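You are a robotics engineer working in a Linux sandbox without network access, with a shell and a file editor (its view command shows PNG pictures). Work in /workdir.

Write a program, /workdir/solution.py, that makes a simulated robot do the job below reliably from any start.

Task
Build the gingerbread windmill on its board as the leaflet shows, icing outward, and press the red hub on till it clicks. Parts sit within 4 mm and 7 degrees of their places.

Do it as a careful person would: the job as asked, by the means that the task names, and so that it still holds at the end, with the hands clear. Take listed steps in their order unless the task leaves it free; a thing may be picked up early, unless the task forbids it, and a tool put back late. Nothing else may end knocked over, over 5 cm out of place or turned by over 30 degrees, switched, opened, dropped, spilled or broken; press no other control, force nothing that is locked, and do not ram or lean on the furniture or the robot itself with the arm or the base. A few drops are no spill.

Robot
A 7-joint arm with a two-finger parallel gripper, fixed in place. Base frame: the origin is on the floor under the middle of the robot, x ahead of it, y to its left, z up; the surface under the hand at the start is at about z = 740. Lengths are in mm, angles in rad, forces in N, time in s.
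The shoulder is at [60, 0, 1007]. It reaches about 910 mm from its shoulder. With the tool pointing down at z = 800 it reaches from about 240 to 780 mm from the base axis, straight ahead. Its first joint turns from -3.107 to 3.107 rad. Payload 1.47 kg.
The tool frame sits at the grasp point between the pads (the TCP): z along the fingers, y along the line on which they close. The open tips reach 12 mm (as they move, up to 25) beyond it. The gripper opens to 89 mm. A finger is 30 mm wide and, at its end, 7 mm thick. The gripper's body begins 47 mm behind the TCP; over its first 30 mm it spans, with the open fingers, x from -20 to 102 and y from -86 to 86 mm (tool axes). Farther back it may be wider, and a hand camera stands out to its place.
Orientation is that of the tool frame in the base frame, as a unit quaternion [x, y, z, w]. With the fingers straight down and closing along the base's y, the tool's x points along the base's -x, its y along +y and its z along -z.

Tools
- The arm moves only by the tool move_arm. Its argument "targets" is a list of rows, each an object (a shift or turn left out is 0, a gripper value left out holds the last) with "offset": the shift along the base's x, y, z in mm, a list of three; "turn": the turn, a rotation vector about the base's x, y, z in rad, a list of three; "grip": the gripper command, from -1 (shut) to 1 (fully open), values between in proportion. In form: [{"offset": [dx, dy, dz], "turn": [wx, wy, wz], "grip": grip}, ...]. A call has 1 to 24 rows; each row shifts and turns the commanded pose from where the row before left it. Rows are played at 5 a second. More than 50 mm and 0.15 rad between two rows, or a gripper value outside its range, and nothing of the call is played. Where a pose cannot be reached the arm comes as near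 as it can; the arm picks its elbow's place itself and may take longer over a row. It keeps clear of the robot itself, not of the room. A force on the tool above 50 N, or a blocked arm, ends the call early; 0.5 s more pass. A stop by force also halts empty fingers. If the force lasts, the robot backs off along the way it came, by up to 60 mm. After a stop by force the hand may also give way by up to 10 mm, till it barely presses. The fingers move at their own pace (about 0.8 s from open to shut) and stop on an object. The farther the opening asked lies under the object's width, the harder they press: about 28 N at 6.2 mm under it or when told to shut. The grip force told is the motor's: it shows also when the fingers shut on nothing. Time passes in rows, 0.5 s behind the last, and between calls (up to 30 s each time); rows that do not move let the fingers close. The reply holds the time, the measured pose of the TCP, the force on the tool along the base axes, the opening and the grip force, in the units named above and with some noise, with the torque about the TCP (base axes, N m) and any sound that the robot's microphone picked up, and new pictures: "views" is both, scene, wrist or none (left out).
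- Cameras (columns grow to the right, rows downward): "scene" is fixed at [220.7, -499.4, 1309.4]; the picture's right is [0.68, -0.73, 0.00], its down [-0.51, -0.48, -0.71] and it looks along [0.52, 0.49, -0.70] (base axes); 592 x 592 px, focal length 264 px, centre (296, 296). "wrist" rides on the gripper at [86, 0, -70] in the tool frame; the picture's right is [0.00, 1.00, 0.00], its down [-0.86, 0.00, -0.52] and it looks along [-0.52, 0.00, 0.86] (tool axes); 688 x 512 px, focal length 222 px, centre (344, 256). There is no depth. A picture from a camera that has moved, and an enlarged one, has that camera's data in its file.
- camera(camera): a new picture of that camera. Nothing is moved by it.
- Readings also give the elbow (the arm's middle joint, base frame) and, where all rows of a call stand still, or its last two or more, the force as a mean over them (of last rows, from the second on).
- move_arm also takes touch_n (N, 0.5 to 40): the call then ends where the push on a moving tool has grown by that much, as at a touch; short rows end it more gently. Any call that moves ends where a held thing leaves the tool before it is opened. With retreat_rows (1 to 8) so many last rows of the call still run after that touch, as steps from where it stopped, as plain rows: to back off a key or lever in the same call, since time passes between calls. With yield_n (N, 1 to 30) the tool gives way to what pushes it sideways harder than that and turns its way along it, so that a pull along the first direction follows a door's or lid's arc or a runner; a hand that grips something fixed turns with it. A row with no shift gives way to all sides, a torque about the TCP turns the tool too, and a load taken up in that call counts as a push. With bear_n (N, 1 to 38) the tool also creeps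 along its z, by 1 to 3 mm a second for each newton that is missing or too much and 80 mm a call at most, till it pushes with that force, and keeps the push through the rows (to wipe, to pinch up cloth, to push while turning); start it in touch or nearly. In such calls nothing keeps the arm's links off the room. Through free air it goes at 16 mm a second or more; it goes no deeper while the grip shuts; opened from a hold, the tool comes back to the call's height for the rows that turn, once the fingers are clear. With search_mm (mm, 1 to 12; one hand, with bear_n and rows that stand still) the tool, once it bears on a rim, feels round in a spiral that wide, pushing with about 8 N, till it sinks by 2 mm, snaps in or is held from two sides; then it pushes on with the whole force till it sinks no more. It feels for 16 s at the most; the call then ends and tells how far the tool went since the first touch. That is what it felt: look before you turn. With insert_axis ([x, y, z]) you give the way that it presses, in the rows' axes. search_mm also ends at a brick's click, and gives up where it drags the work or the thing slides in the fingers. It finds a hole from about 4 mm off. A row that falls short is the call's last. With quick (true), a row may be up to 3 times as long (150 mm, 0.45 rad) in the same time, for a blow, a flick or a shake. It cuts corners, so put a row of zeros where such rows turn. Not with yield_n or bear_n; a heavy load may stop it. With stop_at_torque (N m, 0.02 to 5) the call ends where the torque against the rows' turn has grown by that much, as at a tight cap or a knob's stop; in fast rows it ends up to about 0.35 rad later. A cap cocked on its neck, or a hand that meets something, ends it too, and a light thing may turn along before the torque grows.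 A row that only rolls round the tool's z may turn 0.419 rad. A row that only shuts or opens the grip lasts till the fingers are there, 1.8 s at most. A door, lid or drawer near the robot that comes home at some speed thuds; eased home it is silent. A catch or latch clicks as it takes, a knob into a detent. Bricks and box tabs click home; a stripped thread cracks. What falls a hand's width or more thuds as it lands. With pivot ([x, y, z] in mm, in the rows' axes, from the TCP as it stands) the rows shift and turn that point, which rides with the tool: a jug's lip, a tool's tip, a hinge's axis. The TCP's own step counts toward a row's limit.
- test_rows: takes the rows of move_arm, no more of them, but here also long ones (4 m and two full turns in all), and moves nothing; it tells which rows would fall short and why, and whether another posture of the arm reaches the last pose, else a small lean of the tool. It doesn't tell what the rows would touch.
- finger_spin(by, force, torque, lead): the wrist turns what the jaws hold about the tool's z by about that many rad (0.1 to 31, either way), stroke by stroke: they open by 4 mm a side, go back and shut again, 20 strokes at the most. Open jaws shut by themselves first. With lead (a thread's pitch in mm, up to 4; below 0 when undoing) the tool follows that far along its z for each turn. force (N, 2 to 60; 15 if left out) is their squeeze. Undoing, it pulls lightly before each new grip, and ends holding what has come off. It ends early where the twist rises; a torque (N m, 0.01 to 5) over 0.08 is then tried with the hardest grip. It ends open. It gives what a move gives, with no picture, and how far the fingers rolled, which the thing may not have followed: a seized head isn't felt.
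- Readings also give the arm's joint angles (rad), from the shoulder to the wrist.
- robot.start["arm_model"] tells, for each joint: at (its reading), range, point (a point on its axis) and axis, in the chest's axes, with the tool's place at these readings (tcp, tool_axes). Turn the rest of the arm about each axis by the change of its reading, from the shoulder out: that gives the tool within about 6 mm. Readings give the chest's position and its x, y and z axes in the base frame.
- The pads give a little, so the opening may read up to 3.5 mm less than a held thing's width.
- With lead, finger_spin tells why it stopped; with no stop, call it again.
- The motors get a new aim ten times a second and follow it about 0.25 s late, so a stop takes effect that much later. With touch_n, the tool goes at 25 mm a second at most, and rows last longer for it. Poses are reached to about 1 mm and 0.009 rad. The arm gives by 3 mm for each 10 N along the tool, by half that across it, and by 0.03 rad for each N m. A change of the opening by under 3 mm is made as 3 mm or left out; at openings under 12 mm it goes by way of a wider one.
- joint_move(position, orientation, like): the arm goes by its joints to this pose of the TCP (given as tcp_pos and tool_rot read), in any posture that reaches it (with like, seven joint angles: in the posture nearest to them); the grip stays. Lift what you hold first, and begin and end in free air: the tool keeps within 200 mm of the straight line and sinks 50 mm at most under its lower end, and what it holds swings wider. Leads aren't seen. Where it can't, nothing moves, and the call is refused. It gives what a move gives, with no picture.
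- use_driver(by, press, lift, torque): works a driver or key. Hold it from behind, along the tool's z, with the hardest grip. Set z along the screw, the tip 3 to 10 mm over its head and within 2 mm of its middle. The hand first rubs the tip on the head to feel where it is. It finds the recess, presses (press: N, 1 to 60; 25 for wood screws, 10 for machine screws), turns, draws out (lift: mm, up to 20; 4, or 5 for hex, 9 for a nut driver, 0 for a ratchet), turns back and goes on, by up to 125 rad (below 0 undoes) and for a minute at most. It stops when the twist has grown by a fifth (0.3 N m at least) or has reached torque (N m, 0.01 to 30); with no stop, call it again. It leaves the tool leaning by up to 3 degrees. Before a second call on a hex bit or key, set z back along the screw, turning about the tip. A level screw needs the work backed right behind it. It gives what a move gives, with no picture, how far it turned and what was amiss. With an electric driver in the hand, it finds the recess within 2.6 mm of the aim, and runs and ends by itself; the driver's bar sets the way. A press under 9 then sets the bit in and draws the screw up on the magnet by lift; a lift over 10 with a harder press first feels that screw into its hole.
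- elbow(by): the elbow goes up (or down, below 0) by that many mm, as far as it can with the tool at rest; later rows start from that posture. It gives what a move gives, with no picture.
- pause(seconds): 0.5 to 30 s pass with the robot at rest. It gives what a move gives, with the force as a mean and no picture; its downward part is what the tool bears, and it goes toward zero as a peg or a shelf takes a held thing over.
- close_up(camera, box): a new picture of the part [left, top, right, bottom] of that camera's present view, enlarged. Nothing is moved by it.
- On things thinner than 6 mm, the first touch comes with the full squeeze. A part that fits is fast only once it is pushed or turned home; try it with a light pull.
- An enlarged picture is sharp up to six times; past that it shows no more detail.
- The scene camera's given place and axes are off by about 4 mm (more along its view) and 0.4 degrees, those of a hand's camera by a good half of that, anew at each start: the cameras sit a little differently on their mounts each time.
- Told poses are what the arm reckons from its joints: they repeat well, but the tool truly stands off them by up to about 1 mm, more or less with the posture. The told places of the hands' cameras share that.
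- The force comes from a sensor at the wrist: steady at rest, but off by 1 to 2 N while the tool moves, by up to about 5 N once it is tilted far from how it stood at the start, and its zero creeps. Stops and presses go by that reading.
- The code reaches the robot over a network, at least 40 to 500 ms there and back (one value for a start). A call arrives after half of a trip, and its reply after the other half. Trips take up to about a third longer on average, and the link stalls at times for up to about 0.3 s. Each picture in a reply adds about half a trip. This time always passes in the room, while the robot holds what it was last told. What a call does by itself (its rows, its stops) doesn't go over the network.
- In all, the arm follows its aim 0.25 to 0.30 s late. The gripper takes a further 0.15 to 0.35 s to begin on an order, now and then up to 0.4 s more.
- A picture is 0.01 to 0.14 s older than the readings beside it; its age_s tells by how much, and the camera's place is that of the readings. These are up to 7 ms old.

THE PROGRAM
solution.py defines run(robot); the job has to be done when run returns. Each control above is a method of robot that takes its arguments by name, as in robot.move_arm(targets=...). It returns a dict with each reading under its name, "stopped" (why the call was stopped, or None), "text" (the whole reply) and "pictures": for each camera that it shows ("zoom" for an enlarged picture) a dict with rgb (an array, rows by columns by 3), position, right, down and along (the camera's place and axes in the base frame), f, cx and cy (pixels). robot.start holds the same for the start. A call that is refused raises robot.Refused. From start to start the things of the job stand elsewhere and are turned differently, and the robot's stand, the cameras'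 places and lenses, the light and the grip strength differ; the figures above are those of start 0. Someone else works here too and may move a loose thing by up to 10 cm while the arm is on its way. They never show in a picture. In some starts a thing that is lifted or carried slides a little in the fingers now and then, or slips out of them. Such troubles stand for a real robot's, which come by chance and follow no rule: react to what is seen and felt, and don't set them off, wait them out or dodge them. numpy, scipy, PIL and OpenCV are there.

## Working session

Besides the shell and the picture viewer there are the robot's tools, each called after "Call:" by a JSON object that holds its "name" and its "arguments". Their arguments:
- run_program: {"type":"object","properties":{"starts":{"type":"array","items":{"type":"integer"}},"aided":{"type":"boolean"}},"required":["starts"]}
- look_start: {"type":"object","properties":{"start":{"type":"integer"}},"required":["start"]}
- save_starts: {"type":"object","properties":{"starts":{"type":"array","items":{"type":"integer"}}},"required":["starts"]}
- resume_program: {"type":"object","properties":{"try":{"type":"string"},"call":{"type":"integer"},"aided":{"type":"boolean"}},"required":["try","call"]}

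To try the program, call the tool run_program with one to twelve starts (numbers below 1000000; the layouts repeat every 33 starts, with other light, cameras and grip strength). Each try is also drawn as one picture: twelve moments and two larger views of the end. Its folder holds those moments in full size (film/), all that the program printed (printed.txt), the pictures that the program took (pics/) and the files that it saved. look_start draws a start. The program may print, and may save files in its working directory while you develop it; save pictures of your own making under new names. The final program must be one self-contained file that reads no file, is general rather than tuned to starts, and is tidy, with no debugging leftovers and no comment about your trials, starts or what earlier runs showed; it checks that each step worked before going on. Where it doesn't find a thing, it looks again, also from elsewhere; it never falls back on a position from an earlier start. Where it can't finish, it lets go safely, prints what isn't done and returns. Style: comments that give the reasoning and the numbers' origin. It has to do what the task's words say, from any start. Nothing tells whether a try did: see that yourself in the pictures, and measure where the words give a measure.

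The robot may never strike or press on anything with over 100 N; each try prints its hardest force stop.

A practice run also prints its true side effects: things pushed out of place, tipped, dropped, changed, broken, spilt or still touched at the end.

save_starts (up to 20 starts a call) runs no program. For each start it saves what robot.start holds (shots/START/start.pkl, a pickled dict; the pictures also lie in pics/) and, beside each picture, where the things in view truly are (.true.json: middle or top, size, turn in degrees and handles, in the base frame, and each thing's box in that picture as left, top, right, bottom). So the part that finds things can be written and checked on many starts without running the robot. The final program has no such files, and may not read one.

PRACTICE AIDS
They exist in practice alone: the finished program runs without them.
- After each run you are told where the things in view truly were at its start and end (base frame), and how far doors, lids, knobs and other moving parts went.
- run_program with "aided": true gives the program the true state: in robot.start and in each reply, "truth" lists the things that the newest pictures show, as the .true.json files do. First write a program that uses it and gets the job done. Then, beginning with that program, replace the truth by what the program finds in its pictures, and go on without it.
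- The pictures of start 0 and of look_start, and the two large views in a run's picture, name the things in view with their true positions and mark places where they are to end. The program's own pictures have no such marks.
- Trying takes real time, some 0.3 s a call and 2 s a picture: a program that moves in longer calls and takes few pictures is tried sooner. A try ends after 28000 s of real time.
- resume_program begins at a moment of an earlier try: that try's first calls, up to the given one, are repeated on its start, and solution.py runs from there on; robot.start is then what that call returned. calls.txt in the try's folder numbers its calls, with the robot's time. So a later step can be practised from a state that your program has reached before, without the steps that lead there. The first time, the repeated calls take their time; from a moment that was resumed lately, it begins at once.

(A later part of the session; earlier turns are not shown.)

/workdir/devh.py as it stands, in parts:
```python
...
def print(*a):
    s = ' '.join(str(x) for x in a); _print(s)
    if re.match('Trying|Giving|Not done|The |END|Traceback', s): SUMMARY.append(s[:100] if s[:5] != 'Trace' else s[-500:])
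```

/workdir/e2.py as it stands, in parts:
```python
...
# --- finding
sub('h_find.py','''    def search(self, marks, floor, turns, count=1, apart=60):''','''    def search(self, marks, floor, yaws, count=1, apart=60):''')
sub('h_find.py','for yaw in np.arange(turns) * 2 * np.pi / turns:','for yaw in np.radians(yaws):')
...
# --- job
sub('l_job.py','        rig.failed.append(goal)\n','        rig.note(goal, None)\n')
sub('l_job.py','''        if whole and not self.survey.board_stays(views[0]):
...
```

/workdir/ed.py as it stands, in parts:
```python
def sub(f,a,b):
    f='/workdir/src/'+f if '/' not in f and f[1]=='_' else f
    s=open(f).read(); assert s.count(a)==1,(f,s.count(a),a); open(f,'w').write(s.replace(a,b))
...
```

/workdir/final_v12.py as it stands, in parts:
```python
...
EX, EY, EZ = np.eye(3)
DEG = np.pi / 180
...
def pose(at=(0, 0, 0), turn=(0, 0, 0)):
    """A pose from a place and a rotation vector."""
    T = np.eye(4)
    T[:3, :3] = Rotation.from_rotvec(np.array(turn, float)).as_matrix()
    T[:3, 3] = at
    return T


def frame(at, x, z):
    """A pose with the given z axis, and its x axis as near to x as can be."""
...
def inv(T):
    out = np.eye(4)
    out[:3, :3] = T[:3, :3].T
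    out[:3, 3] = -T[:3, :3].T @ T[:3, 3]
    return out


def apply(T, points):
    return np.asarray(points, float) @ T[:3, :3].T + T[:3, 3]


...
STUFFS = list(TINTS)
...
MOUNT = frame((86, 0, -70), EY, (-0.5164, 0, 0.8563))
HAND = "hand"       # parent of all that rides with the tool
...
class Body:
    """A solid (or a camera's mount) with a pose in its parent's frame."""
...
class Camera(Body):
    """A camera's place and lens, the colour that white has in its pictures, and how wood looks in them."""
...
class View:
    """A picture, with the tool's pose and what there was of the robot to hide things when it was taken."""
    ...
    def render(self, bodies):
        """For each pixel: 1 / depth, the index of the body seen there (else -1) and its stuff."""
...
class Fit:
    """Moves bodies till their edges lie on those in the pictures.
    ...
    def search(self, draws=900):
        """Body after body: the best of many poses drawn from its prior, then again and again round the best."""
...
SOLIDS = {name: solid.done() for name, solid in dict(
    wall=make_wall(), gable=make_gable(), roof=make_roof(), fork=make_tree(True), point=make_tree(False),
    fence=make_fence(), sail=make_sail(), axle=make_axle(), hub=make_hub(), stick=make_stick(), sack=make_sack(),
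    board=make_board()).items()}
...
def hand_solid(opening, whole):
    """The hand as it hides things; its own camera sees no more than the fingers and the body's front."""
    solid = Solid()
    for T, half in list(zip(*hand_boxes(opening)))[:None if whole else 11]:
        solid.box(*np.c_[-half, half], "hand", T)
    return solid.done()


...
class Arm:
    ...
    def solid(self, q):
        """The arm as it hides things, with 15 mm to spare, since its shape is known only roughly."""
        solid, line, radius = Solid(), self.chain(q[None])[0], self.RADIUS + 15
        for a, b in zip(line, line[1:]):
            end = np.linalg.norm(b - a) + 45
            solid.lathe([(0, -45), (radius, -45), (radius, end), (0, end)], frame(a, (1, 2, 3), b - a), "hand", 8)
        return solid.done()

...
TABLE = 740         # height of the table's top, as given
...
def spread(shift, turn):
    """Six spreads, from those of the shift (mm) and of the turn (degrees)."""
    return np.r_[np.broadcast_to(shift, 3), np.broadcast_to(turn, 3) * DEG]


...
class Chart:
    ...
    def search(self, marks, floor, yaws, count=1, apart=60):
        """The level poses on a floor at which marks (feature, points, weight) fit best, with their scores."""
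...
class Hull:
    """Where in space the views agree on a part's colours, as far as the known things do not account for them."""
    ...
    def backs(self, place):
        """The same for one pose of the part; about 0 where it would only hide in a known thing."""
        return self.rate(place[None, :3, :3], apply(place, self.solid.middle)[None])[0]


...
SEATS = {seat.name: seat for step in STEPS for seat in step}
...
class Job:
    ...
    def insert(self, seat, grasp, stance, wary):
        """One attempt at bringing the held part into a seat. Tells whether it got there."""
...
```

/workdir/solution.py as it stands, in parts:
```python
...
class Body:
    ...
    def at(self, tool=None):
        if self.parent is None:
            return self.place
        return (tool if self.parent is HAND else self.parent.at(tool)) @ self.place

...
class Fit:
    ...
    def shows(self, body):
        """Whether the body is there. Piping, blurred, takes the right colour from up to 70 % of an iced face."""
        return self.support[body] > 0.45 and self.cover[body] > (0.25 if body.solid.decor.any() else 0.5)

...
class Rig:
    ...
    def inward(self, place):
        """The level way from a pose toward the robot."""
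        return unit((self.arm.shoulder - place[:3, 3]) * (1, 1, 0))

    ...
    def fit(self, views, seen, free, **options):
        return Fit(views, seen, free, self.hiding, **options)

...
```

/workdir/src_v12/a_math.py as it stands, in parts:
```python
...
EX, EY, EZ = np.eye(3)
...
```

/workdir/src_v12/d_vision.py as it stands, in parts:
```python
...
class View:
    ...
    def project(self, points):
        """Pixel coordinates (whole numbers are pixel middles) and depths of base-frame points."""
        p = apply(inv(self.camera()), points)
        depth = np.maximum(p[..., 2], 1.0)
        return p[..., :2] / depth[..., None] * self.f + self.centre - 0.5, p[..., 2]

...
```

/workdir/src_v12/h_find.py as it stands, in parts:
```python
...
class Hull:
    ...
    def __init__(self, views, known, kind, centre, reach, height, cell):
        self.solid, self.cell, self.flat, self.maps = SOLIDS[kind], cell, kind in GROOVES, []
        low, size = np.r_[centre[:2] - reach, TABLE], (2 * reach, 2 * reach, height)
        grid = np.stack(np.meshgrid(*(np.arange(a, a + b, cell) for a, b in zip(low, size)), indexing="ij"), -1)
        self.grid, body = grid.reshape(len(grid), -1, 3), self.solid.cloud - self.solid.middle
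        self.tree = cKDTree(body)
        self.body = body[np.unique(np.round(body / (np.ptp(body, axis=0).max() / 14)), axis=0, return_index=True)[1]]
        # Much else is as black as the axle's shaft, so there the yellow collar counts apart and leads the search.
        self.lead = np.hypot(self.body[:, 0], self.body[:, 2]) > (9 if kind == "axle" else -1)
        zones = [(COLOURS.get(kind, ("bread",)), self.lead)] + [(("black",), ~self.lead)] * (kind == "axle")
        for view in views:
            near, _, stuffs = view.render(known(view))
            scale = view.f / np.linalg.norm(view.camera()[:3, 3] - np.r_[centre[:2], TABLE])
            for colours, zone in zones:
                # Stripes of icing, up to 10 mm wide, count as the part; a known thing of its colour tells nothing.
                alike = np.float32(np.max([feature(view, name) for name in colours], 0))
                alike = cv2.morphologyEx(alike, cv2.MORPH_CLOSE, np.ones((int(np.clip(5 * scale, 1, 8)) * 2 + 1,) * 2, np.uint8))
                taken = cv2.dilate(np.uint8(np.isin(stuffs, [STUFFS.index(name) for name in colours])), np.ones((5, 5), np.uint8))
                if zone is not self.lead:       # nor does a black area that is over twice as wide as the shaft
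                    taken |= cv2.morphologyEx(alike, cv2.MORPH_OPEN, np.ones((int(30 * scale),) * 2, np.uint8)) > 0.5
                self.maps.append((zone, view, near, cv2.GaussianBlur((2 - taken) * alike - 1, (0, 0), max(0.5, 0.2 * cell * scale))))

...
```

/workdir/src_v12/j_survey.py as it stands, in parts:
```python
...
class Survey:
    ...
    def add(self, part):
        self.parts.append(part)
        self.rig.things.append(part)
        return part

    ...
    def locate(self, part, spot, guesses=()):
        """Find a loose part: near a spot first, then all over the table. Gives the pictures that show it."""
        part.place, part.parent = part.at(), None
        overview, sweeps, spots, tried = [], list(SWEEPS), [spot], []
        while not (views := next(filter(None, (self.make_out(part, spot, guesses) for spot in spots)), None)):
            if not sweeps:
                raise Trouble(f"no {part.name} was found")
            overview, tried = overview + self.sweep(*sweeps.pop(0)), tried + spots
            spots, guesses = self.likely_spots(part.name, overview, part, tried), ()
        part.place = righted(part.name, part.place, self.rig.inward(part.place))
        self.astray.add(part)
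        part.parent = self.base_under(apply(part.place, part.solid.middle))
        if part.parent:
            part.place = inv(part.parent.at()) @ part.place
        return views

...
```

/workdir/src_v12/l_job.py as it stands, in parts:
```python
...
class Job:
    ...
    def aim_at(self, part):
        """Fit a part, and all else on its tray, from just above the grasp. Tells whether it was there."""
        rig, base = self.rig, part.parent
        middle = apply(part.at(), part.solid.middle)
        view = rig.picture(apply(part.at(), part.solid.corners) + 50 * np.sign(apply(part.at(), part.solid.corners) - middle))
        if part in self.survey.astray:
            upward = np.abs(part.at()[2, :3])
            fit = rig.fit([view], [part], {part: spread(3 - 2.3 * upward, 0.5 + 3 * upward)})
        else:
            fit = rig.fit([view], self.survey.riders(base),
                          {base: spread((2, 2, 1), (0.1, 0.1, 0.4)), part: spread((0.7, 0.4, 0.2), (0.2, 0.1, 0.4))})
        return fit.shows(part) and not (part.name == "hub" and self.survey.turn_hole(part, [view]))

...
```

View /tmp/m.png

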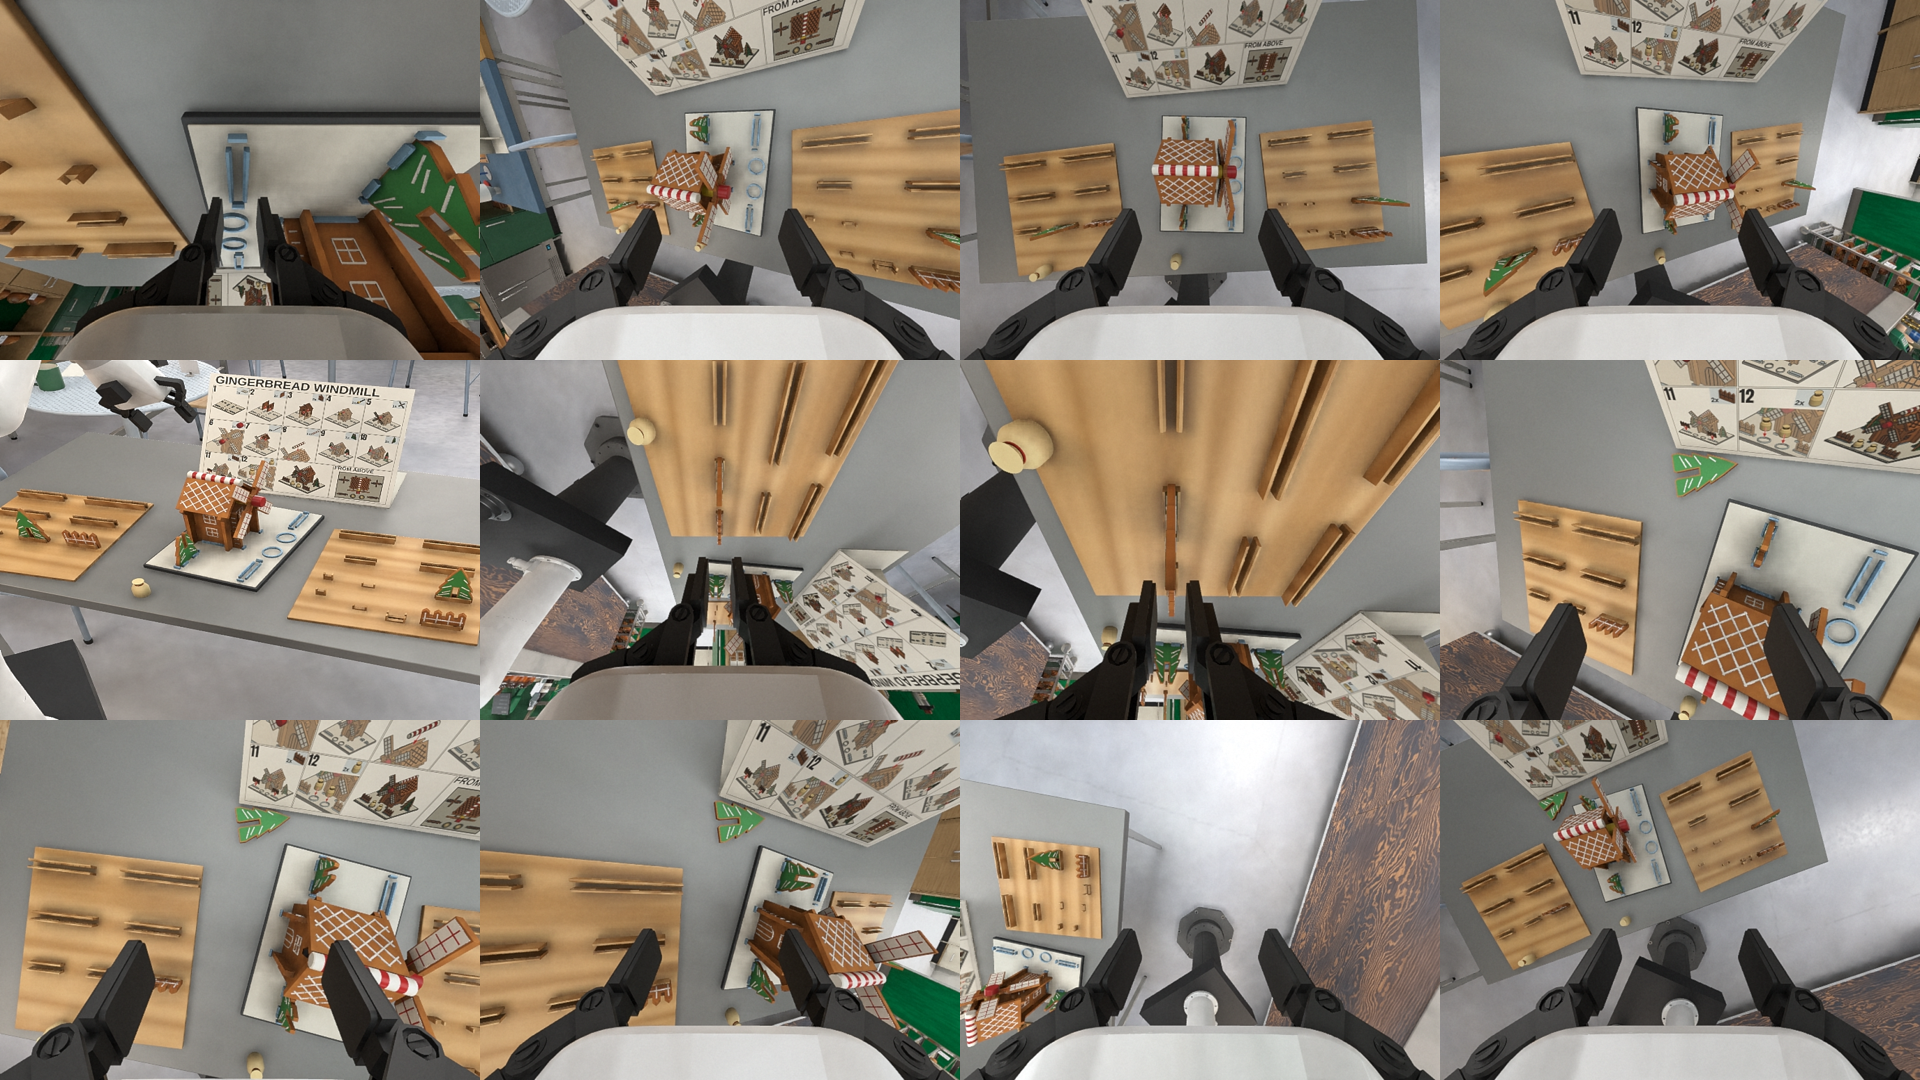

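```bash
cd /workdir; export OMP_NUM_THREADS=1; sed -n 1,75p src/d_vision.py; sed -n 1,20p src/c_tint.py; sed -n 60,72p src/j_survey.py; sed -n 18,50p src/g_rig.py; cat runs/058_start200/pics/654_zoom.json | head -c 700; sed -n 195,304p src/d_vision.py
```

```text
# -------------------------------------------------------------------- vision

# The wrist camera's given place on the tool: x is the picture's right, z its line of sight.
MOUNT = frame((86, 0, -70), EY, (-0.5164, 0, 0.8563))
HAND = "hand"       # parent of all that rides with the tool
SHADES = (40, 40, 16)       # cells in a table of colours


class Body:
    """A solid (or a camera's mount) with a pose in its parent's frame."""

    def __init__(self, name, solid, place, parent=None):
        self.name, self.solid, self.place, self.parent = name, solid, place, parent

    def at(self, tool=None):
        if self.parent is None:
            return self.place
        return (tool if self.parent is HAND else self.parent.at(tool)) @ self.place

    def rides_on(self, other):
        return self is other or (isinstance(self.parent, Body) and self.parent.rides_on(other))


class Camera(Body):
    """A camera's place and lens, the colour that white has in its pictures, and how wood looks in them."""

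    def __init__(self, name, picture):
        told = frame(picture["position"], picture["right"], picture["along"])
        super().__init__(name, None, *((MOUNT, HAND) if name == "wrist" else (told, None)))
        self.f, self.size, self.white = picture["f"], np.array(picture["rgb"].shape[1::-1]), np.ones(3)
        self.not_wood, self.wood_tint = np.ones(np.prod(SHADES), np.float32), -0.15


class View:
    """A picture, with the tool's pose and what there was of the robot to hide things when it was taken."""

    def __init__(self, picture, mount, tool, robot):
        self.rgb = picture["rgb"].astype(np.float32) / np.float32(mount.white)
        self.f, self.centre = picture["f"], np.array([picture["cx"], picture["cy"]])
        self.size = np.array(self.rgb.shape[1::-1])
        self.mount, self.tool, self.robot = mount, tool, robot

    def camera(self):
        return self.mount.at(self.tool)

    def project(self, points):
        """Pixel coordinates (whole numbers are pixel middles) and depths of base-frame points."""
        p = apply(inv(self.camera()), points)
        depth = np.maximum(p[..., 2], 1.0)
        return p[..., :2] / depth[..., None] * self.f + self.centre - 0.5, p[..., 2]

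    def inside(self, pixels, depth, margin=3):
        return (depth > 15) & np.all((pixels > margin) & (pixels < self.size - 1 - margin), -1)

    def sample(self, image, pixels):
        pixels = pixels.astype(np.float32)
        return cv2.remap(image, pixels[..., 0], pixels[..., 1], cv2.INTER_LINEAR, borderMode=cv2.BORDER_REPLICATE)

    def render(self, bodies):
        """For each pixel: 1 / depth, the index of the body seen there (else -1) and its stuff."""
        near = np.zeros(self.size[::-1], np.float32)
        owner = np.full(self.size[::-1], -1, np.int16)
        stuffs = np.zeros(self.size[::-1], np.uint8)
        into_camera = inv(self.camera())
        for index, body in enumerate(bodies):
            T, solid = into_camera @ body.at(self.tool), body.solid
            corners = apply(T, solid.corners)
            if corners[:, 2].min() > 5:
                box = corners[:, :2] / corners[:, 2:] * self.f + self.centre
                if np.any(box.max(0) < 0) or np.any(box.min(0) > self.size):
                    continue
            normals = solid.normals @ T[:3, :3].T
            offsets = np.sum(normals * apply(T, solid.anchors), 1)
            for k in np.flatnonzero(offsets < -1e-3):

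# Colours under white light, as ranges of log(R/G), log(G/B) and log(brightest channel).
TINTS = {
    "none":   ((-9, -9, 0), (9, 9, 9)),
    "bread":  ((0.38, 0.38, 3.2), (0.85, 1.10, 5.6)),
    "icing":  ((-0.08, -0.10, 4.4), (0.12, 0.18, 5.7)),
    "rail":   ((-0.45, -0.35, 3.3), (-0.10, -0.06, 5.6)),
    "green":  ((-0.95, 0.25, 3.2), (-0.25, 0.95, 5.5)),
    "red":    ((0.75, -0.45, 3.5), (2.00, 0.25, 5.6)),
    "yellow": ((0.02, 0.90, 4.0), (0.40, 2.60, 5.7)),
    "black":  ((-0.15, -0.18, 0.0), (0.25, 0.25, 4.4)),
    "sack":   ((0.05, 0.19, 4.3), (0.16, 0.36, 5.7)),
    "wood":   ((0.19, 0.25, 3.9), (0.34, 0.45, 5.6)),
    "paper":  ((-0.04, -0.02, 4.2), (0.12, 0.22, 5.7)),
    "hand":   ((-9, -9, 0), (9, 9, 9)),
    "white piping": ((-0.10, -0.10, 4.2), (0.28, 0.35, 5.7)),
    "red piping":   ((0.20, -0.45, 3.5), (2.00, 0.25, 5.6)),
}
STUFFS = list(TINTS)
TINT_LOW, TINT_HIGH = np.array(list(TINTS.values()), np.float32).transpose(1, 0, 2)
                          for distance in size + np.array([130, 230, 330]) for lean in (0, -15, 15, -30, 30, 42)], 50):
                if not rig.held and rig.opening < 80:       # open fingers hide less
                    rig.jaws(89)
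                views.append(rig.picture(area))
        return views + [rig.picture(area, rig.scene)]

    def balance(self, views):
        """The board's icing tells the colour of the light; the tints are given for icing at a grey of 185."""
        icing = np.vstack([view.rgb[view.render([self.board] + view.robot)[2] == STUFFS.index("icing")] for view in views])
        if len(icing) > 500:
            cast = np.float32(np.median(icing, 0) / 185)
            views[0].mount.white = views[0].mount.white * cast
            for view in views:


class NoWay(Trouble):
    """A move cannot be made; nothing has been touched."""


class Moved(Trouble):
    """The board or a tray is not where it was."""

    def __init__(self, base):
        super().__init__(f"the {base.name} is not where it was")
        self.base = base


class Unseated(Trouble):
    """A part that was in its seat is no longer there."""


class OutOfReach(Trouble):
    """The hand cannot get at a seat where the board stands."""


def spread(shift, turn):
    """Six spreads, from those of the shift (mm) and of the turn (degrees)."""
    return np.r_[np.broadcast_to(shift, 3), np.broadcast_to(turn, 3) * DEG]


class Rig:
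    """The robot, with what it knows of the things round it."""

    def __init__(self, robot):
        self.robot, self.arm = robot, Arm(robot.start)
        self.wrist, self.scene = (Camera(name, robot.start["pictures"][name]) for name in ("wrist", "scene"))
{"position": [592.8, 546.6, 1088.3], "right": [0.7681, -0.5181, -0.3763], "down": [-0.4578, -0.8552, 0.2428], "along": [-0.4476, -0.0141, -0.8941], "f": 337.4, "cx": 336.9, "cy": 284.1, "age_s": 0.083}    def score(self, expected, width):
        """How well each row of expected offsets meets the edges; `width` is in pixels."""
        spread = np.exp(-0.5 * (np.arange(-6, 7) * self.step / max(width, 0.8 * self.step)) ** 2)
        padded = np.pad(self.rating, ((0, 0), (7, 7)))
        smooth = np.max([w * padded[:, k:k + len(self.offsets) + 2] for k, w in enumerate(spread)], 0)
        smooth[:, [0, -1]] = 0
        index = np.clip(np.round((expected - self.offsets[0]) / self.step) + 1, 0, len(self.offsets) + 1)
        return smooth[np.arange(len(smooth)), index.astype(int)] @ self.span


class Fit:
    """Moves bodies till their edges lie on those in the pictures.

    `free` gives, for each body that may move, the spread (six numbers, in its own frame) of what
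    is known about its pose. `seen` are the bodies whose edges count, `hiding(view)` all that may
    stand in the way. Afterwards `support[body]` is the share of a body's contour that was found,
    `length[body]` how much of it was in sight, `cover[body]` the share of its area that has
    the right colour, and `spread[body]` the doubt that is left.
    """

    def __init__(self, views, seen, free, hiding, search=True, passes=3):
        self.views, self.seen, self.free, self.hiding = views, seen, list(free), hiding
        self.sigma = np.maximum(np.concatenate([free[body] for body in self.free]), 1e-5)
        self.prior = [body.place for body in self.free]
        self.cov = np.diag(self.sigma ** 2)
        self.support = {body: 0.0 for body in seen}
        self.length, self.cover = dict(self.support), dict(self.support)
        for number in range(passes):
            if not self.look(wide=number == 0):
                break
            self.settle(self.search() if search and number == 0 else np.zeros(len(self.sigma)))
        doubt = np.sqrt(np.diag(self.cov)).reshape(-1, 6)
        self.spread = dict(zip(self.free, doubt))

    def merit(self, body):
        """The length of contour that was found, less that which was not."""
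        return (2 * self.support[body] - 1) * self.length[body]

    def shows(self, body):
        """Whether the body is there. Piping, blurred, takes the right colour from up to 70 % of an iced face."""
        return self.support[body] > 0.45 and self.cover[body] > (0.25 if body.solid.decor.any() else 0.5)

    def lacks(self, body):
        """Whether the body is plainly not there, though it would be in sight."""
        return self.length[body] > 150 and self.support[body] < 0.15 and self.cover[body] < 0.35

    def look(self, wide):
        self.probes, right, area = [], 0, 0
        for view in self.views:
            near, owner, stuffs = view.render(self.seen + [b for b in self.hiding(view) if b not in self.seen])
            shown = (owner >= 0) & (owner < len(self.seen))
            right = right + np.bincount(owner[shown], likeness(view.rgb[shown], stuffs[shown]), len(self.seen))
            area = area + np.bincount(owner[shown], minlength=len(self.seen))
            for body in self.seen:
                probes = Probes(view, body, near)
                if len(probes.edge) >= 6:
                    probes.J = probes.jacobian(self.free)
                    doubt = np.sqrt(((probes.J * self.sigma) ** 2).sum(1))
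                    probes.scan(3 * np.percentile(doubt, 75) if wide else 1.5 * view.f / np.median(probes.depth))
                    self.probes.append(probes)
        self.cover = dict(zip(self.seen, right / (area + 30)))
        return bool(self.probes)

    def search(self, draws=900):
        """Body after body: the best of many poses drawn from its prior, then again and again round the best."""
        random, step = np.random.default_rng(0), np.zeros(len(self.sigma))
        for first in range(0, len(step), 6):
            own = np.s_[first:first + 6]
            sigma, moving = self.sigma[own], [p for p in self.probes if p.J[:, own].any()]
            # Edges that wait for no later body are the surest guide, if there are enough of them.
            probes = [p for p in moving if not p.J[:, first + 6:].any()]
            probes = probes if sum(p.span.sum() for p in probes) > 150 else moving
            if not probes or sigma.max() < 0.5:
                continue
            tries = random.normal(size=(draws, 6)) * sigma * np.linspace(0, 1.5, draws)[:, None]
            for narrow in (0.35, 0.2, 0.12, 0.06, 0.03):
                score = sum(p.score(p.J @ step + tries @ p.J[:, own].T, narrow * p.offsets[-1] / 3) for p in probes)
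                # A step of one spread has to gain 2 mm of edge, and a 250th of all that is found.
                score -= (2 + 0.004 * score.max()) * np.sum((tries / sigma) ** 2, 1)
                best = tries[np.argsort(-score)[:30]]
                steps = random.normal(size=tries.shape) * sigma * narrow * random.uniform(0.2, 1.5, (draws, 1))
                tries = np.vstack([best, (np.repeat(best, draws // 30, 0) + steps)[30:]])
            step[own] = tries[0]
        return step

    def settle(self, step):
        """Weighted least squares, with ever less patience for edges that lie off."""
        moved = np.concatenate([twist(inv(T) @ body.place) for T, body in zip(self.prior, self.free)])
        for patience in (2.5, 2.0, 1.6, 1.3, 1.0, 1.0):
            normal, right = np.diag(self.sigma ** -2.0), -moved / self.sigma ** 2
            for p in self.probes:
                # An edge is good to some 0.2 mm or half a pixel, and its errors persist over some 8 mm.
                error = np.hypot(0.2 * p.view.f / p.depth, 0.5 * p.step / 0.7)
                p.found, p.trust = p.match(p.J @ step, 1.3 * patience * error)
                weight = p.trust * p.span / 8 / error ** 2
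                # Glare and rounded edges swell or shrink a whole contour by as much, so that tells nothing.
                swell = weight * p.contour
                pull = p.J.T * weight - np.outer(p.J.T @ swell, swell) / (swell.sum() + np.median(error) ** -2)
                normal += pull @ p.J
                right += pull @ p.found
            step = np.linalg.solve(normal, right)
        self.cov = np.linalg.inv(normal)
        for body, d in zip(self.free, step.reshape(-1, 6)):
            body.place = body.place @ pose(d[:3], d[3:])
        for body in self.seen:
            own = [p for p in self.probes if p.body is body]
            self.length[body] = sum(p.span @ p.contour for p in own)
            found = sum((p.span * p.contour) @ np.minimum(p.trust / 0.3, 1) for p in own)
            self.support[body] = found / (self.length[body] + 1e-6)
```

```bash
cd /workdir; export OMP_NUM_THREADS=1; cat > /tmp/t.py <<'EOF'
import sys,json,time; sys.path.insert(0,'/workdir')
from final_v12 import *
import final_v12 as S
from PIL import Image
d='runs/058_start200/pics/'
def load(n):
    j=json.load(open(d+n+'.json')); j['rgb']=np.array(Image.open(d+n+'.png').convert('RGB')); return j
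cam=Camera('wrist',load('660_wrist'))
views=[]
for n in ('654_zoom','657_zoom','660_wrist'):
    p=load(n); T=frame(p['position'],p['right'],p['along'])@inv(MOUNT)
    views.append(View(p,cam,T,[Body("hand", hand_solid(89, False), np.eye(4), HAND)]))
board=Body('board',SOLIDS['board'],pose((501,395,TABLE+14),EZ*41*DEG))
icing=np.vstack([v.rgb[v.render([board]+v.robot)[2]==STUFFS.index('icing')] for v in views]); cast=np.float32(np.median(icing,0)/185); print('cast',cast,'TABLE',TABLE)
for v in views: v.rgb=v.rgb/cast
things=[board]+[Body(s.kind,SOLIDS[s.kind],s.pose,board) for s in SEATS.values() if s.kind not in('point','fence','sack')]
part=Body('point',SOLIDS['point'],pose((500,500,760)))
hiding=lambda v: things+[part]+v.robot
for spot in (np.array([553,500,790.]),np.array([533,628,743.])):
  for reach in (120,240):
    t=time.time()
    hull=Hull(views,lambda v:[x for x in hiding(v) if x is not part],'point',spot,reach,200,4)
    for place in hull.search(4,9):
        part.place=place
        m0=apply(place,part.solid.middle)
        f=Fit(views,[part],{part:spread(4,8)},hiding); s1=f.support[part]
        f=Fit(views,[part],{part:spread(2,4)},hiding)
        print(spot,reach,m0.round(),place[:3,1].round(2),'->',apply(part.place,part.solid.middle).round(),part.place[:3,1].round(2),round(s1,2),round(f.support[part],2),round(f.cover[part],2),round(f.length[part]),round(hull.backs(part.place),2))
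    print(round(time.time()-t,1))
print(SOLIDS['point'].decor.any())
EOF
timeout 100 python3 /tmp/t.py
```

```text
cast [0.9081081 0.8756757 0.8108108] TABLE 740
[553. 500. 790.] 120 [536. 626. 755.] [0.35 0.46 0.82] -> [533. 628. 742.] [-0.03  0.02  1.  ] 0.52 0.53 0.67 2798 0.09
[553. 500. 790.] 120 [517. 624. 779.] [-0.55 -0.58 -0.6 ] -> [523. 634. 786.] [-0.6  -0.73 -0.32] 0.1 0.1 0.28 1023 0.34
[553. 500. 790.] 120 [531. 622. 760.] [ 0.21  0.88 -0.42] -> [533. 627. 751.] [ 0.13  0.7  -0.7 ] 0.3 0.3 0.54 2617 0.28
[553. 500. 790.] 120 [533. 623. 767.] [-0.27 -0.87  0.42] -> [533. 628. 749.] [-0.2  -0.54  0.82] 0.32 0.37 0.57 2708 0.03
9.0
[553. 500. 790.] 240 [533. 629. 754.] [0.35 0.43 0.83] -> [533. 628. 742.] [-0.03  0.01  1.  ] 0.51 0.53 0.67 2799 0.08
[553. 500. 790.] 240 [536. 622. 755.] [-0.36 -0.43 -0.83] -> [533. 627. 742.] [ 0.01 -0.03 -1.  ] 0.5 0.53 0.67 2795 0.23
[553. 500. 790.] 240 [534. 626. 760.] [0.27 0.51 0.82] -> [533. 627. 742.] [-0.01  0.03  1.  ] 0.51 0.53 0.67 2797 0.13
[553. 500. 790.] 240 [528. 623. 759.] [ 0.16  0.87 -0.47] -> [533. 627. 750.] [ 0.15  0.66 -0.74] 0.3 0.32 0.55 2635 0.17
9.7
[533. 628. 743.] 120 [531. 630. 754.] [0.37 0.42 0.82] -> [533. 627. 742.] [0.01 0.04 1.  ] 0.37 0.52 0.67 2790 0.16
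[533. 628. 743.] 120 [536. 622. 755.] [-0.36 -0.43 -0.83] -> [533. 627. 742.] [-0.01 -0.03 -1.  ] 0.36 0.52 0.67 2793 0.28
[533. 628. 743.] 120 [531. 623. 765.] [-0.21 -0.55 -0.81] -> [533. 627. 744.] [-0.08 -0.12 -0.99] 0.3 0.43 0.59 2740 0.47
[533. 628. 743.] 120 [527. 624. 759.] [ 0.13  0.87 -0.47] -> [533. 627. 751.] [ 0.13  0.7  -0.7 ] 0.3 0.3 0.54 2617 0.29
9.9
[533. 628. 743.] 240 [532. 630. 754.] [0.35 0.41 0.84] -> [533. 628. 742.] [-0.03  0.01  1.  ] 0.52 0.53 0.67 2799 0.08
[533. 628. 743.] 240 [535. 622. 755.] [-0.33 -0.42 -0.84] -> [533. 627. 743.] [-0.01 -0.04 -1.  ] 0.3 0.52 0.67 2785 0.3
[533. 628. 743.] 240 [533. 623. 761.] [-0.25 -0.51 -0.82] -> [533. 628. 742.] [ 0.03 -0.02 -1.  ] 0.53 0.53 0.67 2799 0.19
[533. 628. 743.] 240 [527. 624. 759.] [ 0.13  0.88 -0.45] -> [532. 628. 748.] [ 0.18  0.52 -0.83] 0.33 0.36 0.58 2730 -0.16
10.2
True
```

```bash
cd /workdir; export OMP_NUM_THREADS=1; sed -i '/^for spot in/,$d' /tmp/t.py; cat >> /tmp/t.py <<'EOF'
spot=np.array([533,628,743.])
hull=Hull(views,lambda v:[x for x in hiding(v) if x is not part],'point',spot,120,200,4)
place=hull.search(4,9)[0]
part.place=place
for sp in (spread(4,8),spread(2,4)): f=Fit(views,[part],{part:sp},hiding)
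base=part.place; m=part.solid.middle
print(m, part.solid.low, part.solid.high, base.round(2))
tiles=[]
for k,v in enumerate(views):
    c=v.project(spot[None])[0][0].astype(int); sl=np.s_[max(c[1]-70,0):max(c[1]-70,0)+140,c[0]-70:c[0]+70]
    ow=v.render([part])[1]==0
    im=np.clip(v.rgb,0,255).astype(np.uint8).copy(); e=cv2.morphologyEx(np.uint8(ow),cv2.MORPH_GRADIENT,np.ones((2,2),np.uint8))>0; im[e]=(255,0,255)
    g=np.uint8(np.clip((hull.maps[k][3]+1)*127,0,255))
    tiles.append(np.vstack([cv2.resize(im[sl],(420,420)),cv2.resize(np.dstack([g]*3)[sl],(420,420))]))
Image.fromarray(np.hstack(tiles)).save('/tmp/m.png')
for a in range(0,360,30):
    part.place=base@pose(m,EY*a*DEG)@pose(-m)
    for sp in (spread(4,8),spread(2,4)): f=Fit(views,[part],{part:sp},hiding)
    print(a,round(f.support[part],2),round(f.cover[part],2),round(hull.backs(part.place),2),apply(part.place,m).round())
EOF
timeout 100 python3 /tmp/t.py
```

```text
cast [0.9081081 0.8756757 0.8108108] TABLE 740
[ 0.  0. 46.] [-30.   -4.4   0. ] [30.   4.4 92. ] [[ 4.3000e-01  1.0000e-02  9.0000e-01  4.9185e+02]
 [ 9.0000e-01  4.0000e-02 -4.3000e-01  6.4714e+02]
 [-3.0000e-02  1.0000e+00  1.0000e-02  7.4201e+02]
 [ 0.0000e+00  0.0000e+00  0.0000e+00  1.0000e+00]]
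0 0.53 0.67 0.06 [533. 628. 742.]
30 0.14 0.36 -0.39 [534. 636. 743.]
60 0.11 0.34 -0.75 [531. 629. 743.]
90 0.13 0.28 -1.3 [533. 629. 742.]
120 0.12 0.34 -0.68 [529. 627. 743.]
150 0.14 0.33 -1.1 [542. 622. 742.]
180 0.12 0.32 -0.97 [538. 646. 742.]
210 0.15 0.36 -0.84 [534. 628. 740.]
240 0.14 0.29 -0.8 [531. 636. 742.]
270 0.13 0.26 -0.96 [532. 628. 743.]
300 0.11 0.33 -0.89 [526. 628. 744.]
330 0.15 0.36 -0.41 [534. 629. 744.]
```

View /tmp/m.png

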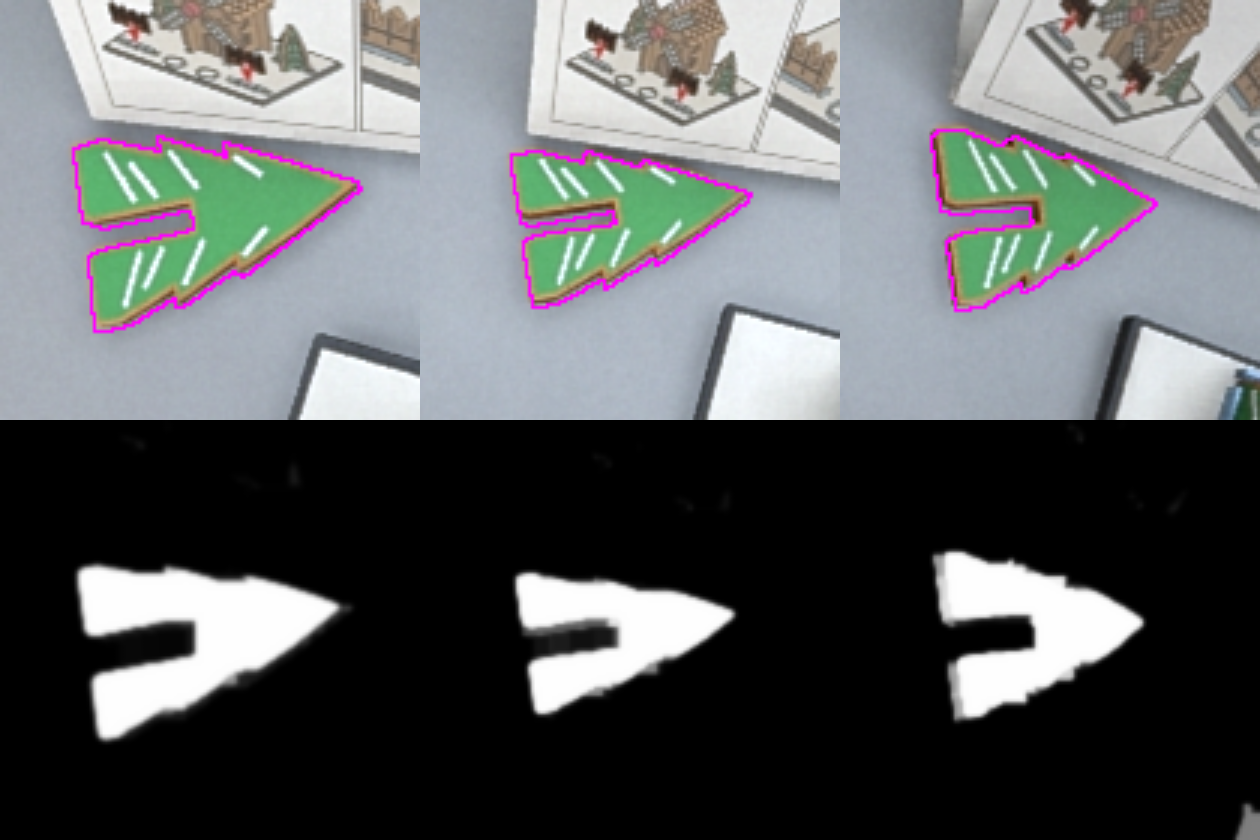

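```bash
cd /workdir; export OMP_NUM_THREADS=1; cat > /tmp/p2.py <<'EOF'
import sys; sys.path.insert(0,'/workdir')
from ed import *
sub('h_find.py','''                taken = cv2.dilate(np.uint8(np.isin(''','''                if "green" in colours:      # a tree's bare rim, 2 mm wide, blurs into a colour that is neither
                    alike = cv2.dilate(alike, np.ones((round(2 * scale) * 2 + 1,) * 2, np.uint8))
                taken = cv2.dilate(np.uint8(np.isin(''')
sub('j_survey.py','''        part.place, part.parent = part.at(), None
        overview,''','''        part.place, part.parent = part.at(), None
        self.astray.add(part)
        overview,''')
sub('j_survey.py','''self.rig.inward(part.place))
        self.astray.add(part)
''','''self.rig.inward(part.place))
''')
EOF
python3 /tmp/p2.py; cat src/[a-w]_*.py > solution.py; cp solution.py final_v13.py; sed -i 's/final_v12/final_v13/; /^spot=np/,$d' /tmp/t.py; cat >> /tmp/t.py <<'EOF'
spot=np.array([553,500,790.])
hull=Hull(views,lambda v:[x for x in hiding(v) if x is not part],'point',spot,120,200,4)
for place in hull.search(4,9):
    part.place=place
    for sp in (spread(4,8),spread(2,4)): f=Fit(views,[part],{part:sp},hiding)
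    print(apply(place,part.solid.middle).round(),apply(part.place,part.solid.middle).round(),round(f.support[part],2),round(f.cover[part],2),round(hull.backs(part.place),2))
for s in ('left point','right point'):
    print('at the fork',hull.backs(board.place@SEATS[s].pose), hull.backs(board.place@SEATS[s.replace('point','fork')].pose))
EOF
timeout 60 python3 /tmp/t.py; for d in runs/056_* runs/050_* runs/048_* runs/042_* runs/043_*; do echo $d $(stat -c '%w' $d | cut -c12-19) $(stat -c '%y' $d/printed.txt | cut -c12-19); done; nproc
```

```text
cast [0.9081081 0.8756757 0.8108108] TABLE 740
[534. 629. 743.] [533. 628. 742.] 0.53 0.67 1.7
[534. 628. 747.] [533. 627. 742.] 0.53 0.67 1.72
[534. 628. 750.] [533. 627. 742.] 0.53 0.67 1.73
[528. 625. 756.] [532. 628. 749.] 0.36 0.58 1.18
at the fork -0.5451705249216039 -0.16459823567290707
at the fork -0.5750310188748942 -0.3711469272356071
runs/056_start100 03:11:40 03:42:31
runs/056_start109 03:11:27 04:04:22
runs/056_start113 03:11:28 03:45:07
runs/056_start114 03:11:29 04:54:58
runs/056_start120 03:11:26 03:42:44
runs/056_start129 03:11:42 03:48:48
runs/050_start43 00:02:49 01:01:54
runs/050_start62 00:03:01 00:32:42
runs/050_start63 00:02:49 01:27:11
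runs/050_start77 00:03:00 00:32:19
runs/050_start78 00:02:50 00:34:35
runs/050_start87 00:02:48 00:31:44
runs/048_start43 22:25:49 22:35:23
runs/048_start50 22:25:35 22:53:09
runs/048_start62 22:25:49 22:56:34
runs/048_start63 22:25:35 23:03:11
runs/048_start64 22:25:35 22:55:57
runs/048_start65 22:25:35 22:55:01
runs/042_start47 14:13:42 14:28:42
runs/042_start48 14:13:42 14:46:02
runs/042_start49 14:13:42 14:44:50
runs/042_start51 14:13:42 14:48:07
runs/043_start52 14:51:59 15:24:05
runs/043_start54 14:51:59 15:18:51
runs/043_start56 14:51:58 15:23:36
runs/043_start57 14:52:13 14:56:46
runs/043_start59 14:52:12 15:27:26
runs/043_start61 14:52:00 15:23:45
1
```

```bash
cd /workdir; cat > /tmp/p3.py <<'EOF'
import sys; sys.path.insert(0,'/workdir')
from ed import *
sub('l_job.py','''        return fit.shows(part) and not (part.name == "hub"''','''        if part.name == "sack":     # on wood of much its own tint, less of it shows than of a biscuit
            return fit.support[part] > 0.35 and fit.cover[part] > 0.4
        return fit.shows(part) and not (part.name == "hub"''')
EOF
python3 /tmp/p3.py; cat src/[a-w]_*.py > solution.py; cp solution.py final_v13.py; rm -rf src_v13; cp -r src src_v13; python3 -c "import solution; print('ok')"; grep -n "#.*\(start [0-9]\|trial\|earlier run\|debug\|TODO\)" solution.py; head -n 30 solution.py
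```

```text
ok
import collections
import contextlib
import dataclasses
import functools
import itertools

import cv2
import numpy as np
from scipy.ndimage import gaussian_filter
from scipy.spatial import cKDTree
from scipy.spatial.transform import Rotation

# ------------------------------------------------------------------ geometry
# Poses are 4 x 4 matrices; lengths are in mm and angles in rad.

EX, EY, EZ = np.eye(3)
DEG = np.pi / 180


def unit(v):
    v = np.asarray(v, float)
    return v / np.linalg.norm(v, axis=-1, keepdims=True)


def pose(at=(0, 0, 0), turn=(0, 0, 0)):
    """A pose from a place and a rotation vector."""
    T = np.eye(4)
    T[:3, :3] = Rotation.from_rotvec(np.array(turn, float)).as_matrix()
    T[:3, 3] = at
    return T
```

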